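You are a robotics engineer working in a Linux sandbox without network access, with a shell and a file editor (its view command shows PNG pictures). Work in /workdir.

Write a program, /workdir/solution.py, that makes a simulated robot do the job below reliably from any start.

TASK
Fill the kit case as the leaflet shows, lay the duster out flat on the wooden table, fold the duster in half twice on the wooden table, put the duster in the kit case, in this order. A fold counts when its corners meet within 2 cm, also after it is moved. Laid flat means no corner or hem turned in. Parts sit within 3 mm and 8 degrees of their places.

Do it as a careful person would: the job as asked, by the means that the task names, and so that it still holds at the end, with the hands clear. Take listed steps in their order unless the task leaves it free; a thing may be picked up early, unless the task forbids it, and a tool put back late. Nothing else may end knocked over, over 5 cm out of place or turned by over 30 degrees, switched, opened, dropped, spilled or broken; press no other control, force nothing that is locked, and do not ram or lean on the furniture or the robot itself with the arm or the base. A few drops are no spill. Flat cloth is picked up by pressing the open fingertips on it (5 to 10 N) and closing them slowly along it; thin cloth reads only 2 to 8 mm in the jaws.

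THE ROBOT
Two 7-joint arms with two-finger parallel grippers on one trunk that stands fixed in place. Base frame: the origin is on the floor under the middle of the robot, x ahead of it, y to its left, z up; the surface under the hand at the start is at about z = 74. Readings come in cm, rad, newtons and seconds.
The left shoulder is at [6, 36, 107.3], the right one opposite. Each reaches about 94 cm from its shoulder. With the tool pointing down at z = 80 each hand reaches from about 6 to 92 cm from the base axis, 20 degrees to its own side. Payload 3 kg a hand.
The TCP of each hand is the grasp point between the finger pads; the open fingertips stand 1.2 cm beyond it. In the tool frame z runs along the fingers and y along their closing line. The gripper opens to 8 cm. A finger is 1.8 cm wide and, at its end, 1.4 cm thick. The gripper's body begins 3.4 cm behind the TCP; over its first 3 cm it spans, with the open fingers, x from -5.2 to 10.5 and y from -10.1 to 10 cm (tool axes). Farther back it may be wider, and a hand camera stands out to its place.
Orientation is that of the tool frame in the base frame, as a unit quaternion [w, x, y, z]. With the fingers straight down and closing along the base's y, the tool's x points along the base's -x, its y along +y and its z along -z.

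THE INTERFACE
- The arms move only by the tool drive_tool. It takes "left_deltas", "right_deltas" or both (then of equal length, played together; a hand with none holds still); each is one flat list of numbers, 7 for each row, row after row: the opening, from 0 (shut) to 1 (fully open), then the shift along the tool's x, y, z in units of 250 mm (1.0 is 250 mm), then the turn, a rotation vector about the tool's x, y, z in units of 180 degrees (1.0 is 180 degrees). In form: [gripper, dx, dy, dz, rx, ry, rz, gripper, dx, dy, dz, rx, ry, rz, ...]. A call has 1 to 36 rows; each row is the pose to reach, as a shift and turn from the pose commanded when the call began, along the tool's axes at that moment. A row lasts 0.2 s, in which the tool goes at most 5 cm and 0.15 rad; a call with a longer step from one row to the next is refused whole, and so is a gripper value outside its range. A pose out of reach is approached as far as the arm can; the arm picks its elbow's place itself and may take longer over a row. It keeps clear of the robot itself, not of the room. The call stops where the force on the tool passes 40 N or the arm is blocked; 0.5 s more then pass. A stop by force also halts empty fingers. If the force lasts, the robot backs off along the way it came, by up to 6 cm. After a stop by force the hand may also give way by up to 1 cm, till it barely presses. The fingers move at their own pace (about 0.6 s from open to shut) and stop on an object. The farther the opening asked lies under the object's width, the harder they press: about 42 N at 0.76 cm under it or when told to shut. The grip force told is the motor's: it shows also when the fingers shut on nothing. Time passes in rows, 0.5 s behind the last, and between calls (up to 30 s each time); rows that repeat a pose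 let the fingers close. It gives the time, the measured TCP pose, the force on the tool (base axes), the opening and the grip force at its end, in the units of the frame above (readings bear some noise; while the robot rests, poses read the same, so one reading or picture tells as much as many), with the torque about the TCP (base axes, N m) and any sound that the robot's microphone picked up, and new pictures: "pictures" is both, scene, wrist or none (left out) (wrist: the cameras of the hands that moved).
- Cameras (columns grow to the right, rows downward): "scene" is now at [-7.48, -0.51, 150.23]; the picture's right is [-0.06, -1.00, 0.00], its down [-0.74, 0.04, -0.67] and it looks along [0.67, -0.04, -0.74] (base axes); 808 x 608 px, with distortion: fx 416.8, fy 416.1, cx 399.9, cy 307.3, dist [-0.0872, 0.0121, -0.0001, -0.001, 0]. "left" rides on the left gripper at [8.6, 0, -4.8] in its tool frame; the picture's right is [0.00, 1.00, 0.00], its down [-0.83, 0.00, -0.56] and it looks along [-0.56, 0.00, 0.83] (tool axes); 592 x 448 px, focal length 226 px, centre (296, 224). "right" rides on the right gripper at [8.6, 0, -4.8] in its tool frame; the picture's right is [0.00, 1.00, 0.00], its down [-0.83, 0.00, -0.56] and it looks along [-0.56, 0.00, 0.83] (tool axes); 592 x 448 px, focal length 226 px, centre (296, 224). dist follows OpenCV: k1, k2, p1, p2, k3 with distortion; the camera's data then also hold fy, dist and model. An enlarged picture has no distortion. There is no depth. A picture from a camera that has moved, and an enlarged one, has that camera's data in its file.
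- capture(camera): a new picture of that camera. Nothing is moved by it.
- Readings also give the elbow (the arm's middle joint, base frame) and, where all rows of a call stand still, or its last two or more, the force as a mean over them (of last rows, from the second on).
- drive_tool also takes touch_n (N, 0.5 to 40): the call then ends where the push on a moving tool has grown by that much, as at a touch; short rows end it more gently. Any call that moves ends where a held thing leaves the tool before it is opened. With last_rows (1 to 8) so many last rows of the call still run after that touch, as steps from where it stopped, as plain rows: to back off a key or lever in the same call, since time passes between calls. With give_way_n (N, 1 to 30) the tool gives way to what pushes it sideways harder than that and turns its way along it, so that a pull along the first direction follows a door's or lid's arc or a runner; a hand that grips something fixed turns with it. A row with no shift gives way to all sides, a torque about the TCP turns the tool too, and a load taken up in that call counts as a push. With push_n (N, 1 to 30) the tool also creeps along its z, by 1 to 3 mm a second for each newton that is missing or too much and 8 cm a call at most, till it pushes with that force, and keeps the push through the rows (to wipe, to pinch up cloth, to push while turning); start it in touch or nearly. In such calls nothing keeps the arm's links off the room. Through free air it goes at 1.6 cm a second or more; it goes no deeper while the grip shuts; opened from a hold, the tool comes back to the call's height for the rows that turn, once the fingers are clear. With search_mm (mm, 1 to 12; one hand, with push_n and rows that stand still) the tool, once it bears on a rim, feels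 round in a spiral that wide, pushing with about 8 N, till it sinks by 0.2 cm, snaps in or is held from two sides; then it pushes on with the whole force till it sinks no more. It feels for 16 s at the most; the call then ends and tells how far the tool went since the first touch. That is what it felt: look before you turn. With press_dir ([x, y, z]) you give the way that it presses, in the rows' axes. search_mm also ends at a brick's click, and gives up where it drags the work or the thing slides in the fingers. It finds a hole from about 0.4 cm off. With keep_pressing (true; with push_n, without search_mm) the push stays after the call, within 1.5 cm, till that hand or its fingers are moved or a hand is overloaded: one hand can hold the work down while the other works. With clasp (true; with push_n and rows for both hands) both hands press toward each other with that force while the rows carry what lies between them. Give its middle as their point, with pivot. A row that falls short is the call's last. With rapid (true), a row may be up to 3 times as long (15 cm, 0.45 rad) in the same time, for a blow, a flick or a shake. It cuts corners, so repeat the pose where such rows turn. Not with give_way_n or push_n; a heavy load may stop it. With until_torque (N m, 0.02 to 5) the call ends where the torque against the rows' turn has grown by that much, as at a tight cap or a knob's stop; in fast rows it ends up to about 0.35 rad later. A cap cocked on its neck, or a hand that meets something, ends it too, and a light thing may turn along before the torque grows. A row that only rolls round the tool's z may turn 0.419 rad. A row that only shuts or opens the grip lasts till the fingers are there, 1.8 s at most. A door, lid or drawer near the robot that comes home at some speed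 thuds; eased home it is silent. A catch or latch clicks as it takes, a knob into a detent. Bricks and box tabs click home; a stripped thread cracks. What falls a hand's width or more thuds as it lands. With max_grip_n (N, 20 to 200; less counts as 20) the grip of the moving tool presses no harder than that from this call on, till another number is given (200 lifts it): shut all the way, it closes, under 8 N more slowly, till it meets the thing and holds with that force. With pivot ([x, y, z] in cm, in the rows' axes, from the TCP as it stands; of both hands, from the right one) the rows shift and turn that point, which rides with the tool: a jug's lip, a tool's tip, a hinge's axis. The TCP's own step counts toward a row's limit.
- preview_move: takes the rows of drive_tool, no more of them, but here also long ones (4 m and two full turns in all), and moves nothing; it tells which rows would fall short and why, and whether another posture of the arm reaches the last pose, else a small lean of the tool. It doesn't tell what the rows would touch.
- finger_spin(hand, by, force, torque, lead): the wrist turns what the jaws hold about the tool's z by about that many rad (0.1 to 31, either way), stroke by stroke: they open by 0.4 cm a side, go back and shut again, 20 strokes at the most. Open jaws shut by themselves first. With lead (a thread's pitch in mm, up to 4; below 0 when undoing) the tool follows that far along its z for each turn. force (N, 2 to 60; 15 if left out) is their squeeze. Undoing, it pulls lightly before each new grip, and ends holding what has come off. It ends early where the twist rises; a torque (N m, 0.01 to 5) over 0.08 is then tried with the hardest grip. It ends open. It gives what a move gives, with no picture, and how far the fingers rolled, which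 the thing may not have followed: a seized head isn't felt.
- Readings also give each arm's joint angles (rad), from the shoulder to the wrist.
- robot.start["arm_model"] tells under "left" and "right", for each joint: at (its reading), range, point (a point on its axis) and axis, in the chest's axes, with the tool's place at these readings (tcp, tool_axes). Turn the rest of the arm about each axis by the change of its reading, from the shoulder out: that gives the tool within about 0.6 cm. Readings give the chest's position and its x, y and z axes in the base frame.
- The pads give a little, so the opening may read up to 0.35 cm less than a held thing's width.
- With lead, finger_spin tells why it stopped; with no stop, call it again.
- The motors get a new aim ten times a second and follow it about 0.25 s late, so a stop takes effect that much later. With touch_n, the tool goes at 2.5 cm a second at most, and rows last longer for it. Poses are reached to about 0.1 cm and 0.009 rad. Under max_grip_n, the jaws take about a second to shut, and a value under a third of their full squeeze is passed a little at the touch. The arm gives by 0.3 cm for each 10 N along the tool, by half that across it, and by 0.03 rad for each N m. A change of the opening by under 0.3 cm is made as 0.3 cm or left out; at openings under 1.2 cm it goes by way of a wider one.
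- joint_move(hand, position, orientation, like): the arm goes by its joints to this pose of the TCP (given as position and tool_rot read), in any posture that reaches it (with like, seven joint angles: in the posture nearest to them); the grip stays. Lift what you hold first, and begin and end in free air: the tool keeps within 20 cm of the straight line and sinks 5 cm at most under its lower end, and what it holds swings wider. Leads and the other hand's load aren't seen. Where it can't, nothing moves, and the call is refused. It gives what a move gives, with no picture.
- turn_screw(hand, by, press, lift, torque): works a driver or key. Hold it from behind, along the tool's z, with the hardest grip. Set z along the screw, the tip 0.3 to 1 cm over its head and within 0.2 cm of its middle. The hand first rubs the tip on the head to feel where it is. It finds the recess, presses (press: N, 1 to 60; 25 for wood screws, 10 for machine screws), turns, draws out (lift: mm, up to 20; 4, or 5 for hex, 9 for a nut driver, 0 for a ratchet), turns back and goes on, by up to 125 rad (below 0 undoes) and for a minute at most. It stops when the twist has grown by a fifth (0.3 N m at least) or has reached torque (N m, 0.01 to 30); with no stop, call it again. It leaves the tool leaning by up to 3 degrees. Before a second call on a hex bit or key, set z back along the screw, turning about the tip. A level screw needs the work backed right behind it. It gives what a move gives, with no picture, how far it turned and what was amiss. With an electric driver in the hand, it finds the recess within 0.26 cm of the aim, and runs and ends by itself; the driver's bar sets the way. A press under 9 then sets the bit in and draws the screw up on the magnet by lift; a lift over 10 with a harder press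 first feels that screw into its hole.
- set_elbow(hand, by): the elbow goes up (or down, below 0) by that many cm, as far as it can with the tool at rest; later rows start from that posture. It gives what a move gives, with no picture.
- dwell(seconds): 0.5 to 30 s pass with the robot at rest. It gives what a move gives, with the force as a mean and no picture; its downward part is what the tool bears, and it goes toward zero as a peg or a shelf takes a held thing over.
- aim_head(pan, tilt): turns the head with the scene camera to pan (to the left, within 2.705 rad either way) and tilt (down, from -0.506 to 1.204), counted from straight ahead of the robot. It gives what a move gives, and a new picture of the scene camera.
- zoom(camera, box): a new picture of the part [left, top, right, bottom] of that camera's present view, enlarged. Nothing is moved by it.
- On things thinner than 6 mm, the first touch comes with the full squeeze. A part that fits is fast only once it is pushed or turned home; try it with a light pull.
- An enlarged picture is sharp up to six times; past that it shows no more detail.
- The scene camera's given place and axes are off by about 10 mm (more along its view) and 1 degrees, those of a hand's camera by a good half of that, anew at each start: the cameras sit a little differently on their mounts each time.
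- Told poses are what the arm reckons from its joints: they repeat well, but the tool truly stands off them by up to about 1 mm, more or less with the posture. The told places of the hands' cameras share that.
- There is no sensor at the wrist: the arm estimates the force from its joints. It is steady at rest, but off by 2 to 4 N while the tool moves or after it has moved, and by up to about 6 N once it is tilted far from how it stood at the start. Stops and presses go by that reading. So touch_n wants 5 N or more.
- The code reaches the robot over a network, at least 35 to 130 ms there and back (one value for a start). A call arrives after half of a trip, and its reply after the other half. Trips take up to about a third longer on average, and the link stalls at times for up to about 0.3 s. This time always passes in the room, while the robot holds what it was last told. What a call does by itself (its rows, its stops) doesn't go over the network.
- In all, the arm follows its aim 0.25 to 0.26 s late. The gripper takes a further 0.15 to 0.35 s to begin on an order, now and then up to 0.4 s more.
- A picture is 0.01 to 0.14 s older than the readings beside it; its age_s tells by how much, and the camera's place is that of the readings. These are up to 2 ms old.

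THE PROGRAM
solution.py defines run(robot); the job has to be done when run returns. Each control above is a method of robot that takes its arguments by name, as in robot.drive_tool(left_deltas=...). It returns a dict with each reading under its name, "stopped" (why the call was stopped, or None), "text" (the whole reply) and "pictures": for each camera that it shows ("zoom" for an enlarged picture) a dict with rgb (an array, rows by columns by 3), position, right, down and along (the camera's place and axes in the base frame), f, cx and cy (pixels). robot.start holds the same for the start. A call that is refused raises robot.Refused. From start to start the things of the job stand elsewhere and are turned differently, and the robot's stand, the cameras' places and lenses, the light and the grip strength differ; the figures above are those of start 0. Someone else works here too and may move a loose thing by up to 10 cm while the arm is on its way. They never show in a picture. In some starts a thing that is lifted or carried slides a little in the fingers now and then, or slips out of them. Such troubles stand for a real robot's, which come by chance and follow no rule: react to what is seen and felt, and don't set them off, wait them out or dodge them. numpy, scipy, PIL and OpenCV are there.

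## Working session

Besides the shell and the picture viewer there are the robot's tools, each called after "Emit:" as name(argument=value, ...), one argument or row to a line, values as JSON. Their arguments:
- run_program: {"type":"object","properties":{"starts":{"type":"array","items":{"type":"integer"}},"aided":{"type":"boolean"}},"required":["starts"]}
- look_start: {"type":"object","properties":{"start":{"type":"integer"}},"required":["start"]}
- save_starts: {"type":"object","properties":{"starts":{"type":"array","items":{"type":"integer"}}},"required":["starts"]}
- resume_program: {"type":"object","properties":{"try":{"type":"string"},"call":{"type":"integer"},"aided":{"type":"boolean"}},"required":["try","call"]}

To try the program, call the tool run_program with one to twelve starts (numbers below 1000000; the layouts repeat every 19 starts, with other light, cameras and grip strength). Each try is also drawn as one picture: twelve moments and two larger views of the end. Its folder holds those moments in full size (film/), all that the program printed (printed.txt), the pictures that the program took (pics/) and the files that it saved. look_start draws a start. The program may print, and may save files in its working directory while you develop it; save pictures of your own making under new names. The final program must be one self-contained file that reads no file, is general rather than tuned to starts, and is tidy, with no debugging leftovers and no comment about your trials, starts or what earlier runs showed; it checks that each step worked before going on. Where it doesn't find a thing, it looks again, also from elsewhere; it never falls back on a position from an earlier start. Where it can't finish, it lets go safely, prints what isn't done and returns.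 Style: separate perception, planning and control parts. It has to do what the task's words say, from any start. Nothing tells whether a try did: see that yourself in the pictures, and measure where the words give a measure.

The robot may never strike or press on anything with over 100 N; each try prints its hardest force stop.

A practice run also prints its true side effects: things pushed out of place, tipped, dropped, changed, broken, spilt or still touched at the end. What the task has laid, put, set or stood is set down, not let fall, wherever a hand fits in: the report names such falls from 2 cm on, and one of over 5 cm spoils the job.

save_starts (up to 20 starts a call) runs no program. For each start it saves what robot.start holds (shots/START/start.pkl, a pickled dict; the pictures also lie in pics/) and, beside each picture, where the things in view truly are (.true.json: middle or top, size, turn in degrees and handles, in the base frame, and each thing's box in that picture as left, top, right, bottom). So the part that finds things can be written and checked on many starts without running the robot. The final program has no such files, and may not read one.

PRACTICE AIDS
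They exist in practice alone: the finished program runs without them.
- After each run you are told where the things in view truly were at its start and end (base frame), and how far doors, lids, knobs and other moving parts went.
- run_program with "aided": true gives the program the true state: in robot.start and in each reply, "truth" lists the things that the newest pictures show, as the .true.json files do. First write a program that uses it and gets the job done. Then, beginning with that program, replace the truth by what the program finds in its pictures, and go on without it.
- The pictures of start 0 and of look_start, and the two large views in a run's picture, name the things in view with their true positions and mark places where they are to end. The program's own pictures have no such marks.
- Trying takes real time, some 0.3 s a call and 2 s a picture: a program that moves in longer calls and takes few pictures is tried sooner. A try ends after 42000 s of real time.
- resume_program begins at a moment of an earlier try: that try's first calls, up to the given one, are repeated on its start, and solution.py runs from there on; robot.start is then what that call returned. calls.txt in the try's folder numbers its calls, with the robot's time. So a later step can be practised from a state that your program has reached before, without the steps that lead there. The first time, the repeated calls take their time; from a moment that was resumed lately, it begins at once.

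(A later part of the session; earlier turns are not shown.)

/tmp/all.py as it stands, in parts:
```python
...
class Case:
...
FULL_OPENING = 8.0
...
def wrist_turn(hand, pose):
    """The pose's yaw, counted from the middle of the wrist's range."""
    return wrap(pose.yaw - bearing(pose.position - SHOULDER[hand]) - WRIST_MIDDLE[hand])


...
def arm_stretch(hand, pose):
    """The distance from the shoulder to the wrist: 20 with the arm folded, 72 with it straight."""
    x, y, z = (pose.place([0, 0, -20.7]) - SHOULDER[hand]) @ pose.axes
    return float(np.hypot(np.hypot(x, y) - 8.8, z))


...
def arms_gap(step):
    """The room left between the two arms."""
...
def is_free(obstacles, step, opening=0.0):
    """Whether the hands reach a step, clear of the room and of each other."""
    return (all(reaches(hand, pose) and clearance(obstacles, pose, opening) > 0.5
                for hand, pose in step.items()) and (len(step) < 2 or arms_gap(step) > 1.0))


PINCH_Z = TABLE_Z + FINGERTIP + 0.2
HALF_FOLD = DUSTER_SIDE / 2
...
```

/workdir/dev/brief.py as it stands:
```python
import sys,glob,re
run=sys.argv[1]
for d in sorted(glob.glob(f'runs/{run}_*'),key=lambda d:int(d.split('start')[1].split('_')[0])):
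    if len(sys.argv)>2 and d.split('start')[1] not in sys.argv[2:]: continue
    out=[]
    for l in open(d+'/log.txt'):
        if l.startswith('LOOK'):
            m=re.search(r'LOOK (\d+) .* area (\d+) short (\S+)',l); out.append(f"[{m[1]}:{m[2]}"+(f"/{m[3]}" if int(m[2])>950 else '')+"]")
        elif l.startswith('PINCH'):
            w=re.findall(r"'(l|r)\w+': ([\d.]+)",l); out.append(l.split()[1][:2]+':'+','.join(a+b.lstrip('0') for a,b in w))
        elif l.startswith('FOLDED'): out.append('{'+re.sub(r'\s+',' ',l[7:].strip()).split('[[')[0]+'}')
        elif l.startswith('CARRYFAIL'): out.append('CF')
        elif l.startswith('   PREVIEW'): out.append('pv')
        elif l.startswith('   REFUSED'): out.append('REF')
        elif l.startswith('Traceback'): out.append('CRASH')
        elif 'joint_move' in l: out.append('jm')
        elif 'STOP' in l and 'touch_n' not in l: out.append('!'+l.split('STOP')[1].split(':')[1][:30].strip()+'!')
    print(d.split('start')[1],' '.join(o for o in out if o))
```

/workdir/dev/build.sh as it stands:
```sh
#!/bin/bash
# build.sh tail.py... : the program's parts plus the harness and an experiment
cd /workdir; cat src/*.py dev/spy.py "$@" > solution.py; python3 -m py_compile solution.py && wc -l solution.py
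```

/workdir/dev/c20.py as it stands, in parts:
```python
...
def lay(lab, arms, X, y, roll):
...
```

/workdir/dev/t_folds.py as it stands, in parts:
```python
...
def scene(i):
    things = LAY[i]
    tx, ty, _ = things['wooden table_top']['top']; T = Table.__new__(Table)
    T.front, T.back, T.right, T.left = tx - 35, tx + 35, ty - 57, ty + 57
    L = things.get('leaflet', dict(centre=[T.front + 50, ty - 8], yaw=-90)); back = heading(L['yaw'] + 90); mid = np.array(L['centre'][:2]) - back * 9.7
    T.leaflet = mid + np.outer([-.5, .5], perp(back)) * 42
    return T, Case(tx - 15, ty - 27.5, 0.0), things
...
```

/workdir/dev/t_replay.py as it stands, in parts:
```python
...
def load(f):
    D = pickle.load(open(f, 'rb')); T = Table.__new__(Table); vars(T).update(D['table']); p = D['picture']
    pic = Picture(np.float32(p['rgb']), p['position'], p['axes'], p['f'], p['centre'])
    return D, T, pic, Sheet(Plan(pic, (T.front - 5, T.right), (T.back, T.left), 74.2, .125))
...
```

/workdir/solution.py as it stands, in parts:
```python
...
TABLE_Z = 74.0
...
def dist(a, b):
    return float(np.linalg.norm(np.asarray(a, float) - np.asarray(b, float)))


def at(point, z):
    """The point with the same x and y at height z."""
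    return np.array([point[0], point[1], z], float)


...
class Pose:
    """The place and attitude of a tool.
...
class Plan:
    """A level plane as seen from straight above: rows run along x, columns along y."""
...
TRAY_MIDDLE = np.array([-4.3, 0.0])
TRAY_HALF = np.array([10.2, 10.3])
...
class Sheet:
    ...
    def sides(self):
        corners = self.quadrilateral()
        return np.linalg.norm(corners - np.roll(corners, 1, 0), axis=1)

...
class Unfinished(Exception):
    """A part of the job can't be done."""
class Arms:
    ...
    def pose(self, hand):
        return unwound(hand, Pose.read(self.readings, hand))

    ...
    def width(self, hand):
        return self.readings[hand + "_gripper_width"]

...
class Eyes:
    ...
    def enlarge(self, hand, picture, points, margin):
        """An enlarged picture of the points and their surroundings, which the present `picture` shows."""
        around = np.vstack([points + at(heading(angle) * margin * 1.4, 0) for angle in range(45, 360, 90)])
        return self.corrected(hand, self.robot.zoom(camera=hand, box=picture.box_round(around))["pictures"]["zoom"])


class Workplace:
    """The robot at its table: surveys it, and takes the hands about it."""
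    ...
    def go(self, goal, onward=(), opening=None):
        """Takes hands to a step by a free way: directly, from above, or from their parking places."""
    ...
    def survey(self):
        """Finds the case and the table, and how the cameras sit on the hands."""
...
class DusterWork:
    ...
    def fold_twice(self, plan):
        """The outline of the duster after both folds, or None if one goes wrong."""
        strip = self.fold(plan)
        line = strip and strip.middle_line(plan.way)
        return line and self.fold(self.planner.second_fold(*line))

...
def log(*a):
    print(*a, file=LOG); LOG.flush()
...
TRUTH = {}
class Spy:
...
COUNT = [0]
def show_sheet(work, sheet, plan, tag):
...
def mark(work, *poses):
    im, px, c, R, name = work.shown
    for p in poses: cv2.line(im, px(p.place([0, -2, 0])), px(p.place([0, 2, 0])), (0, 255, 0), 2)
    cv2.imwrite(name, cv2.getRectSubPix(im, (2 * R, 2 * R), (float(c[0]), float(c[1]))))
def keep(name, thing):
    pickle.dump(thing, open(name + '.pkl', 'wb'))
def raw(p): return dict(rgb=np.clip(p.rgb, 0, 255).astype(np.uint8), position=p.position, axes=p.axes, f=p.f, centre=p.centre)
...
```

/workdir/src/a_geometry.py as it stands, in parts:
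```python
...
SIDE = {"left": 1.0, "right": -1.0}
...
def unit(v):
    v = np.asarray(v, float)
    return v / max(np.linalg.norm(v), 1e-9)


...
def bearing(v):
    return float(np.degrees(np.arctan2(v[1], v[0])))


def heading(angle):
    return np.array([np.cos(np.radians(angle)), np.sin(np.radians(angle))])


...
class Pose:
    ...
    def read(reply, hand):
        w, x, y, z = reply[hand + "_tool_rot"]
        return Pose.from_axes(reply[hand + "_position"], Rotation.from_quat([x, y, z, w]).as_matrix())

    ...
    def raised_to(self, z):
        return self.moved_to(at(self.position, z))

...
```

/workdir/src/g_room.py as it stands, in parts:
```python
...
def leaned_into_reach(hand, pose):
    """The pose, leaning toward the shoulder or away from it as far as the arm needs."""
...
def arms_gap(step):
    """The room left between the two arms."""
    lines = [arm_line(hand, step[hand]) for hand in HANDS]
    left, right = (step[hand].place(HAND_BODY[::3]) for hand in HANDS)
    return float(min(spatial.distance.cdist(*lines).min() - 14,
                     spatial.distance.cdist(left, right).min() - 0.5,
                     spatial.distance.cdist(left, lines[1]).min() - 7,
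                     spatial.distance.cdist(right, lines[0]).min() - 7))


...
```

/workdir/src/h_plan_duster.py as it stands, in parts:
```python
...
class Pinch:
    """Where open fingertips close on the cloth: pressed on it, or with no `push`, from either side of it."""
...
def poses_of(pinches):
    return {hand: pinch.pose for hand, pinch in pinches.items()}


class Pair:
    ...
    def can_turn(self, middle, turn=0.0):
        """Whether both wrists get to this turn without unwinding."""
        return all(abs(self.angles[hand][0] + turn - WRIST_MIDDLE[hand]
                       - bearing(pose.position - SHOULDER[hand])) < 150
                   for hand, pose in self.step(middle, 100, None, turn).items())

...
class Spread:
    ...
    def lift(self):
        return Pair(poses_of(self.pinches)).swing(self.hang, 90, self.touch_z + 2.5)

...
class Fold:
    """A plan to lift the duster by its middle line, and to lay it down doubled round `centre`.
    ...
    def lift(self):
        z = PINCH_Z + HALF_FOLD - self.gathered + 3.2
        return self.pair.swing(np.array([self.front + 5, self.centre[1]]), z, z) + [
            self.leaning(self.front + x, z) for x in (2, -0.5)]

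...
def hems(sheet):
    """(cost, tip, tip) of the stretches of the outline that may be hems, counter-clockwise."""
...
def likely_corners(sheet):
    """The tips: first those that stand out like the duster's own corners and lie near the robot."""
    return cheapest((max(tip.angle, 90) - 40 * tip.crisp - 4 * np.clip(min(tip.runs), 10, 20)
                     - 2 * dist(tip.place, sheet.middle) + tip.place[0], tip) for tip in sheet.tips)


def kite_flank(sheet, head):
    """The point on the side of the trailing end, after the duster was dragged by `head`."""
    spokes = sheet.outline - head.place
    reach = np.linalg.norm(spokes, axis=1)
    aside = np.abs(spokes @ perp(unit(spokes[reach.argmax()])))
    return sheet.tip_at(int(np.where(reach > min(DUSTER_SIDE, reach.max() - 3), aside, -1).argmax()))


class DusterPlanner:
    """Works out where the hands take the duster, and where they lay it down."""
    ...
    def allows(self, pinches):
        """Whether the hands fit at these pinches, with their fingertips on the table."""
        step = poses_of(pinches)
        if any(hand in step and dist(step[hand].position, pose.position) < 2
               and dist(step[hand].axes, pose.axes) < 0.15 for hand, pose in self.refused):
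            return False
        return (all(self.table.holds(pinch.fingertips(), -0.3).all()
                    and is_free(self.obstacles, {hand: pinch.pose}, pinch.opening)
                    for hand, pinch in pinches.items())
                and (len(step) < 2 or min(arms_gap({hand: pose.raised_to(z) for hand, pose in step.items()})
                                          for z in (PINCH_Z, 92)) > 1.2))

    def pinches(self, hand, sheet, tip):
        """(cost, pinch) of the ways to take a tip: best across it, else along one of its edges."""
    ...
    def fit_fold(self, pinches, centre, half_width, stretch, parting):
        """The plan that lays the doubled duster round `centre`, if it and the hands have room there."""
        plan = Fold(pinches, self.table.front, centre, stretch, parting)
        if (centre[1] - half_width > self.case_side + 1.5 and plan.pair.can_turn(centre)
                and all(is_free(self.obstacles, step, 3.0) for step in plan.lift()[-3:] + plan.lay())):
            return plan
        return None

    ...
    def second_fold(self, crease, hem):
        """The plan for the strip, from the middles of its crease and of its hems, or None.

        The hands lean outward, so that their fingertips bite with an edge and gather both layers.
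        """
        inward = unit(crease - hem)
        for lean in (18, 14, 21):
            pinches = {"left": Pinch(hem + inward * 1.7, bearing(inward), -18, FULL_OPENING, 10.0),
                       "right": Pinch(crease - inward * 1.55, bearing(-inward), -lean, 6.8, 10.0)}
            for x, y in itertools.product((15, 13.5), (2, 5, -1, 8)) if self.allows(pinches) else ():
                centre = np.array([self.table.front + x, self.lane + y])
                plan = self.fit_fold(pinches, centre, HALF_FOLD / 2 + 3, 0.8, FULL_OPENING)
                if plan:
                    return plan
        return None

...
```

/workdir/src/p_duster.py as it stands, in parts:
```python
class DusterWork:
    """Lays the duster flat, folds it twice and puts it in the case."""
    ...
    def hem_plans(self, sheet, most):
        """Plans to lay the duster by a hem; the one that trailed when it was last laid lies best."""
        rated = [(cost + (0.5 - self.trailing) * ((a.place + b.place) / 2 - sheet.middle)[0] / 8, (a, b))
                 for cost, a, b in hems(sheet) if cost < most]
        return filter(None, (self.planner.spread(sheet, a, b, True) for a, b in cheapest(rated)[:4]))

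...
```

```bash
cd /workdir && sed -i 's/cdist(\*lines).min() - 14/cdist(*lines).min() - 13/' src/g_room.py && sed -i 's/for lean in (18, 14, 21):/for lean in (18, 14, 10):/' src/h_plan_duster.py && python3 dev/t_folds.py | sed -n 8p
cat > dev/work.py <<'EOF'
def mismatch():
    c = np.array(TRUTH['duster']['own_corners'])
    return np.array([[dist(a, b) for b in c] for a in c])[np.triu_indices(4, 1)].round(1)
def variant_rng(robot):
    return np.random.default_rng(int(robot.start['pictures']['scene']['rgb'][::37, ::41].astype(int).sum()))
class Logged(DusterWork):
    tag = 'x'
    def sheet_in(s, picture, z=TABLE_Z + 0.2, threshold=0.2):
        s.pictures = getattr(s, 'pictures', [])[-1:] + [picture]
        return super().sheet_in(picture, z, threshold)
    def look(s):
        sheet = super().look(); t = s.table
        show_sheet(s, sheet, Plan(s.pictures[0], (t.front - 5, t.right), (t.back, t.left), 74.2, .125), s.tag)
        keep(f'look{COUNT[0]:02d}', dict(picture=raw(s.pictures[1]), truth=TRUTH.get('duster'), table=vars(s.table), tag=s.tag, case=(*s.place.case.middle, s.place.case.yaw), mount=s.eyes.mount))
        if s.tag.startswith('fold'): log('FOLDED', s.tag, sheet.sides().round(1), round(sheet.area), TRUTH.get('duster') and mismatch())
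        else: log('  hems', [(round(float(c), 1), a.place.round(1).tolist(), b.place.round(1).tolist()) for c, a, b in sorted(hems(sheet), key=lambda h: h[0])[:3]])
        return sheet
    def pinch(s, pinches, more=0.0, in_turn=False):
        mark(s, *[p.pose for p in pinches.values()]); ok = super().pinch(pinches, more, in_turn)
        log('PINCH' if ok else 'NOPINCH', s.tag, more, {h: s.arms.width(h) for h in pinches}, [(p.opening, p.push, p.pose.angles.round().astype(int).tolist()) for p in pinches.values()])
        return ok
    def drag_out(s, *a):
        s.tag = 'drag'; return super().drag_out(*a)
    def spread(s, plan):
        s.tag = 'toward' if plan.way < 0 else 'away'; return super().spread(plan)
    def fold(s, plan, in_turn=False):
        s.tag = 'fold2' if in_turn else 'fold1'; log('PLAN', s.tag, plan and plan.centre); return super().fold(plan, in_turn)
    def stow(s, square):
        s.tag = 'stow'; return super().stow(square)
    def carry(s, steps, pace):
        ok = super().carry(steps, pace)
        if not ok: log('CARRYFAIL')
        return ok
def tray_look(work, tag):
    case = work.place.case; c = case.place(TRAY_MIDDLE)
    work.place.go({'right': leaned_into_reach('right', Pose((c[0] - 2, c[1], 102), 0, 25))}, opening=8)
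    pic = work.eyes.look('right'); pic = work.eyes.enlarge('right', pic, case.place(TRAY_MIDDLE + TRAY_HALF * np.array([[1, 1], [1, -1], [-1, 1], [-1, -1]]), 75), 2)
    keep('tray', dict(picture=raw(pic), truth=TRUTH.get('duster'), case=(*case.middle, case.yaw)))
    plan = Plan(pic, c[:2] - 13, c[:2] + 13, 75, .0625); cv2.imwrite('top_99_tray.jpg', np.uint8(np.clip(plan.rgb[::-1, ::-1, ::-1], 0, 255)))
    if TRUTH.get('duster'): log('FOLDED tray', mismatch(), (np.array(TRUTH['duster']['own_corners']) - at(c, 74)).round(1).tolist(), TRUTH['duster']['top_z'])
EOF
cat > dev/d1.py <<'EOF'
class Trial(Logged):
    def run(s):
        for _ in range(2):
            square = s.fold_twice(s.lay_flat())
            if square and s.stow(square): return tray_look(s, 'tray')
    def lay_flat(s):
        s.flattening = True; plan = super().lay_flat(); s.flattening = False; return plan
    def look(s):
        if s.flattening and s.arms.readings['time'] > 560: raise Unfinished('time')
        return super().look()
def run(robot):
    robot = Spy(robot)
    try:
        place = Workplace(robot); place.survey(); log('SURVEY', robot.time); Trial(place).run(); print('done')
    except Unfinished as e: print('unfinished', e)
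    except Exception: log(traceback.format_exc()); print('crashed')
EOF
sed -i "s/elif l.startswith('CARRYFAIL'): out.append('CF')/elif l.startswith('CARRYFAIL'): out.append('CF')\n        elif l.startswith('NOPINCH'): out.append('NP')/; s/out.append(l.split()\[1\]\[:2\]+':'/out.append(l.split()[1][:2]+l.split()[1][4:5].strip('abcdefghijklmnopqrstuvwxyz')+':'/" dev/brief.py
dev/build.sh dev/work.py dev/d1.py; cat dev/t_replay.py; python3 -m pyflakes solution.py 2>&1 | head
```

```text
7 45.0 -6.5 0.6
1634 solution.py
import pickle, glob, time, sys
exec(''.join(open(f).read() for f in sorted(glob.glob('src/*.py'))))
np.set_printoptions(precision=1, suppress=True, linewidth=200)
def load(f):
    D = pickle.load(open(f, 'rb')); T = Table.__new__(Table); vars(T).update(D['table']); p = D['picture']
    pic = Picture(np.float32(p['rgb']), p['position'], p['axes'], p['f'], p['centre'])
    return D, T, pic, Sheet(Plan(pic, (T.front - 5, T.right), (T.back, T.left), 74.2, .125))
if __name__ == '__main__':
  for f in sorted(glob.glob('runs/008_start[035]/look0[3-6].pkl')):
    D, T, pic, s = load(f); H = hems(s); t0 = time.time(); out = None
    if H:
        _, a, b = H[0]
        ch = {h: [pinch_choices(h, s, T, fixtures(T), t, bearing(b.place - a.place)) for t in (a, b)] for h in HANDS}
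        pp = pair_pinches(ch, np.array([T.front + 18, 5]))
        out = pp and [(p.shut.position[:2], p.pose.angles[:2]) for p in pp.values()] + [round(arms_gap(pp['left'].shut, pp['right'].shut), 1)]
    print(f[9:], round(s.area), round(shortfall(s), 1), out, round(time.time() - t0, 1))
python3.13: No module named pyflakes
```

```bash
cd /workdir && cat > /tmp/t.py <<'EOF'
exec(open('dev/t_folds.py').read().split("if __name__")[0])
T, case, _ = scene(7); P = DusterPlanner(T, case)
c = np.array([T.front + 19.5, P.lane]) + np.array([[1, -1], [1, 1], [-1, 1], [-1, -1]]) * 16.65
right, left = (c[0] + c[3]) / 2, (c[1] + c[2]) / 2
across = unit(left - right)
pinches = {hand: Pinch(end - SIDE[hand] * across * 1.3, bearing(-SIDE[hand] * across), 0, 5.5) for hand, end in (("left", left), ("right", right))}
print(P.allows(pinches))
for x in (12.5,14,16):
  for y in (1,4,7,10):
    centre=np.array([T.front+x,P.lane+y])
    print(x,y,[bool(P.second_fold(centre + [HALF_FOLD / 2 + off, off], centre - [HALF_FOLD / 2 - off, 0])) for off in (-1,0,1)], bool(P.fit_fold(pinches, centre, HALF_FOLD, 0.0, 3.0)))
centre=np.array([T.front+12.5,4]); crease=centre+[8.3,0]; hem=centre-[8.3,0]; inward=unit(crease-hem)
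p2 = {"left": Pinch(hem + inward * 1.7, bearing(inward), -18, FULL_OPENING, 10.0), "right": Pinch(crease - inward * 1.55, bearing(-inward), -18, 6.8, 10.0)}
print(P.allows(p2))
for x,y in itertools.product((15,13.5),(2,-1)):
    f=Fold(p2,T.front,np.array([T.front+x,y]),.8,8)
    print(x,y,f.pair.can_turn(f.centre),[(is_free(P.obstacles,s,3.0),round(max(arm_stretch(h,p) for h,p in s.items()))) for s in f.lift()[-3:]+f.lay()])
EOF
python3 /tmp/t.py
```

```text
True
12.5 1 [True, True, False] True
12.5 4 [True, True, False] True
12.5 7 [True, True, False] True
12.5 10 [True, True, False] True
14 1 [True, True, False] True
14 4 [True, True, False] True
14 7 [True, True, False] True
14 10 [True, False, False] True
16 1 [True, False, False] True
16 4 [True, False, False] True
16 7 [True, False, False] True
16 10 [False, False, False] True
True
15 2 True [(True, 42), (True, 59), (True, 57), (True, 58), (True, 62), (True, 67), (True, 67), (True, 66), (True, 64), (True, 63), (True, 56)]
15 -1 True [(True, 41), (True, 59), (True, 56), (True, 57), (True, 62), (True, 66), (True, 66), (True, 65), (True, 64), (True, 63), (True, 56)]
13.5 2 True [(True, 42), (True, 59), (True, 57), (True, 58), (True, 62), (True, 67), (True, 66), (True, 65), (True, 63), (True, 62), (True, 55)]
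13.5 -1 True [(True, 41), (True, 59), (True, 56), (True, 57), (True, 62), (True, 66), (True, 66), (True, 65), (True, 63), (True, 62), (True, 55)]
```

```bash
cd /workdir && cat > /tmp/t.py <<'EOF'
exec(open('dev/t_folds.py').read().split("if __name__")[0])
for lay in (7,6,0):
  T, case, _ = scene(lay); P = DusterPlanner(T, case)
  for slant in (-8,-4,0,4,8):
    centre=np.array([T.front+13.5,4]); crease=centre+heading(slant)*8.3; hem=centre-heading(slant)*8.3; inward=unit(crease-hem)
    p2 = {"left": Pinch(hem + inward * 1.7, bearing(inward), -18, FULL_OPENING, 10.0), "right": Pinch(crease - inward * 1.55, bearing(-inward), -18, 6.8, 10.0)}
    st=poses_of(p2)
    f=Fold(p2,T.front,np.array([T.front+15,2]),.8,8)
    print(lay,slant,P.allows(p2),[round(arms_gap({h: p.raised_to(z) for h,p in st.items()}),1) for z in (PINCH_Z,92)],[round(wrist_turn(h,p)) for h,p in st.items()],round(arm_stretch('right',st['right'])),f.pair.can_turn(f.centre))
EOF
python3 /tmp/t.py
```

```text
7 -8 True [5.0, 4.7] [76, 94] 68 True
7 -4 True [3.7, 3.4] [81, 97] 69 True
7 0 True [2.4, 2.0] [85, 101] 69 True
7 4 False [1.1, 0.6] [89, 105] 70 True
7 8 False [-0.4, -1.0] [94, 108] 70 True
6 -8 True [6.1, 5.7] [79, 91] 64 True
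6 -4 True [5.0, 4.4] [84, 95] 65 True
6 0 True [3.8, 3.1] [88, 99] 65 True
6 4 True [2.6, 1.8] [93, 102] 66 True
6 8 False [1.5, 0.3] [97, 106] 66 True
0 -8 True [6.4, 6.4] [83, 89] 60 True
0 -4 True [6.1, 5.5] [88, 92] 61 True
0 0 True [5.2, 4.3] [92, 96] 61 True
0 4 True [4.1, 3.0] [96, 100] 62 True
0 8 True [3.0, 1.7] [101, 103] 62 True
```

```bash
cd /workdir && cat > /tmp/ed.py <<'EOF'
s=open('src/h_plan_duster.py').read()
s=s.replace("for z in (PINCH_Z, 92)) > 1.2))","for z in (PINCH_Z, 90)) > 0.6))")
s=s.replace("centre + [HALF_FOLD / 2 + off, off], centre - [HALF_FOLD / 2 - off, 0])","centre + [HALF_FOLD / 2 + off, 0.8], centre - [HALF_FOLD / 2 - off, 0])")
open('src/h_plan_duster.py','w').write(s)
EOF
python3 /tmp/ed.py; python3 dev/t_folds.py | cut -c1-90; dev/build.sh dev/work.py dev/d1.py
cat > /tmp/t.py <<'EOF'
# offline exercise of the flattening planner on stored looks
import pickle, glob, time, sys
exec(open('dev/t_replay.py').read().split("if __name__")[0])
n=0;t0=time.time();none=0
for f in sorted(glob.glob('runs/019_start*/look*.pkl'))[::5]:
    D,T,pic,s=load(f)
    if not s.found: continue
    P=DusterPlanner(T,Case(*D['case'])); t=time.time()
    w=DusterWork.__new__(DusterWork); w.planner=P; w.trailing=0
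    plan=next(w.hem_plans(s,9),None); tips=likely_corners(s)
    k=tips and P.spread(s,tips[0],kite_flank(s,tips[0]),False)
    pin=[len(P.pinches('left',s,tp)) for tp in tips[:4]]
    print(f[9:],round(s.area),len(hems(s)),plan and (plan.way,[(p.push,p.pose.angles.round().tolist()) for p in plan.pinches.values()]),bool(k),pin,round(time.time()-t,1))
EOF
python3 /tmp/t.py
```

```text
0 35.0 -6.5 [14.  4.] [72, 72, 59] [15.  2.] [64, 64, 47] 5.1 4.6 True [24, 45, 50, 50, 50
1 35.0 -16.5 [14.  4.] [72, 72, 59] [15.  2.] [64, 64, 47] 5.1 4.6 True [24, 45, 50, 50, 5
2 30.0 -11.5 [14.  4.] [72, 72, 59] [15.  2.] [64, 64, 47] 6.2 5.8 True [24, 45, 50, 50, 5
3 40.0 -1.5 [14.  4.] [72, 72, 59] [15.  2.] [64, 64, 47] 3.9 3.8 True [24, 45, 50, 50, 50
4 30.0 -11.5 [14.  4.] [72, 72, 59] [15.  2.] [64, 64, 47] 6.2 5.8 True [24, 45, 50, 50, 5
5 30.0 -21.5 [14.  4.] [72, 72, 59] [15.  2.] [64, 64, 47] 6.2 5.8 True [24, 45, 50, 50, 5
6 40.0 -1.5 [14.  4.] [72, 72, 59] [15.  2.] [64, 64, 47] 3.9 3.8 True [24, 45, 50, 50, 50
7 45.0 -6.5 [12.5  4. ] [72, 72, 59] [15.  2.] [64, 64, 47] 2.7 2.6 True [24, 45, 50, 50, 
8 30.0 -1.5 [14.  4.] [72, 72, 59] [15.  2.] [64, 64, 47] 6.4 6.1 True [24, 45, 50, 50, 50
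9 40.0 -6.5 [14.  4.] [72, 72, 59] [15.  2.] [64, 64, 47] 3.7 3.4 True [24, 45, 50, 50, 50
10 35.0 -6.5 [14.  4.] [72, 72, 59] [15.  2.] [64, 64, 47] 5.1 4.6 True [24, 45, 50, 50, 5
11 35.0 -11.5 [14.  4.] [72, 72, 59] [15.  2.] [64, 64, 47] 5.1 4.6 True [24, 45, 50, 50, 
12 30.0 -11.5 [14.  4.] [72, 72, 59] [15.  2.] [64, 64, 47] 6.2 5.8 True [24, 45, 50, 50, 
13 30.0 -21.5 [14.  4.] [72, 72, 59] [15.  2.] [64, 64, 47] 6.2 5.8 True [24, 45, 50, 50, 
14 40.0 -1.5 [14.  4.] [72, 72, 59] [15.  2.] [64, 64, 47] 3.9 3.8 True [24, 45, 50, 50, 5
15 25.0 -6.5 [14.  4.] [75, 72, 59] [15.  2.] [72, 64, 47] 6.4 5.4 True [24, 45, 50, 50, 5
16 40.0 -1.5 [14.  4.] [72, 72, 59] [15.  2.] [64, 64, 47] 3.9 3.8 True [24, 45, 50, 50, 5
17 25.0 -16.5 [14.  4.] [75, 72, 59] [15.  2.] [72, 64, 47] 6.4 5.4 True [24, 45, 50, 50, 
18 40.0 -1.5 [14.  4.] [72, 72, 59] [15.  2.] [64, 64, 47] 3.9 3.8 True [24, 45, 50, 50, 5
1634 solution.py
start0/look01.pkl 217 0 None False [9, 9, 9, 9] 0.2
start0/look06.pkl 589 5 (np.float64(1.0), [(7.0, [-8.0, 0.0, 0.0]), (7.0, [23.0, 0.0, 0.0])]) True [10, 8, 8, 8] 0.4
start0/look11.pkl 1072 4 (np.float64(-1.0), [(7.0, [-52.0, 0.0, 0.0]), (7.0, [46.0, 0.0, 0.0])]) True [7, 8, 8, 10] 0.2
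start0/look16.pkl 335 1 None True [8, 7, 10, 5] 0.1
start1/look04.pkl 249 0 None True [10, 9, 9, 9] 0.1
start1/look09.pkl 416 3 (np.float64(-1.0), [(7.0, [-106.0, 0.0, 0.0]), (7.0, [17.0, 0.0, 0.0])]) True [10, 7, 10, 6] 0.2
start1/look14.pkl 968 6 (np.float64(1.0), [(7.0, [31.0, 0.0, 0.0]), (7.0, [316.0, 0.0, 0.0])]) True [9, 8, 10, 4] 0.3
start13/look03.pkl 338 4 None True [9, 10, 8, 4] 0.1
start13/look08.pkl 467 3 None True [7, 9, 10, 4] 0.1
start13/look13.pkl 961 4 (np.float64(-1.0), [(7.0, [-33.0, 0.0, 0.0]), (7.0, [59.0, 0.0, 0.0])]) True [7, 9, 10, 9] 0.2
start15/look04.pkl 1075 6 (np.float64(-1.0), [(7.0, [-48.0, 0.0, 0.0]), (7.0, [45.0, 0.0, 0.0])]) True [8, 8, 9, 10] 0.3
start15/look09.pkl 263 0 None True [9, 10, 9, 7] 0.2
start17/look05.pkl 688 4 (np.float64(1.0), [(7.0, [16.0, 0.0, 0.0]), (7.0, [102.0, 0.0, 0.0])]) True [10, 8, 8, 9] 0.1
start17/look10.pkl 275 1 None True [9, 9, 9, 8] 0.3
start18/look05.pkl 373 2 (np.float64(-1.0), [(7.0, [-72.0, 0.0, 0.0]), (7.0, [57.0, 0.0, 0.0])]) True [9, 9, 9, 9] 0.2
start18/look10.pkl 765 7 (np.float64(-1.0), [(7.0, [34.0, 0.0, 0.0]), (7.0, [128.0, 0.0, 0.0])]) True [9, 7, 8, 7] 0.3
start18/look15.pkl 189 0 None True [9, 8, 10, 7] 0.2
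start2/look05.pkl 410 0 None True [8, 7, 6, 6] 0.1
start2/look10.pkl 351 3 (np.float64(-1.0), [(7.0, [-82.0, 0.0, 0.0]), (7.0, [75.0, 0.0, 0.0])]) True [7, 7, 7, 6] 0.2
start2/look15.pkl 499 4 (np.float64(-1.0), [(7.0, [-11.0, 0.0, 0.0]), (7.0, [340.0, -12.0, 0.0])]) True [10, 9, 4, 4] 0.6
start3/look04.pkl 356 4 None True [9, 9, 9, 8] 0.1
start3/look09.pkl 1016 5 (np.float64(1.0), [(7.0, [36.0, 0.0, 0.0]), (7.0, [317.0, -12.0, 0.0])]) True [8, 10, 8, 7] 0.3
start4/look01.pkl 242 0 None False [9, 5, 8, 7] 0.5
start4/look06.pkl 384 7 (np.float64(1.0), [(7.0, [19.0, 0.0, 0.0]), (7.0, [328.0, 0.0, 0.0])]) True [9, 9, 10, 4] 0.2
start4/look11.pkl 284 2 None True [8, 10, 8, 10] 0.1
start4/look16.pkl 267 3 (np.float64(-1.0), [(7.0, [-71.0, 0.0, 0.0]), (7.0, [334.0, 0.0, 0.0])]) True [2, 7, 9, 10] 0.3
start5/look05.pkl 380 1 None True [8, 9, 6, 10] 0.1
start5/look10.pkl 995 8 (np.float64(1.0), [(7.0, [327.0, 0.0, 0.0]), (7.0, [48.0, 0.0, 0.0])]) True [8, 9, 6, 9] 0.3
start5/look15.pkl 318 2 (np.float64(1.0), [(7.0, [-73.0, 0.0, 0.0]), (7.0, [125.0, 0.0, 0.0])]) True [8, 9, 7, 6] 0.2
start6/look04.pkl 321 4 None True [9, 10, 7, 8] 0.1
start6/look09.pkl 503 3 (np.float64(-1.0), [(7.0, [-86.0, 0.0, 0.0]), (7.0, [7.0, 0.0, 0.0])]) True [10, 8, 7, 8] 0.2
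start7/look03.pkl 421 2 (np.float64(-1.0), [(7.0, [-122.0, 0.0, 0.0]), (7.0, [3.0, 0.0, 0.0])]) True [7, 10, 10, 9] 0.1
start7/look08.pkl 667 4 (np.float64(1.0), [(0.0, [-56.0, 0.0, 0.0]), (7.0, [26.0, -12.0, 0.0])]) True [10, 8, 8, 3] 0.2
start7/look13.pkl 356 2 (np.float64(1.0), [(7.0, [46.0, 0.0, 0.0]), (7.0, [1.0, 0.0, 0.0])]) True [9, 8, 10, 6] 0.1
```

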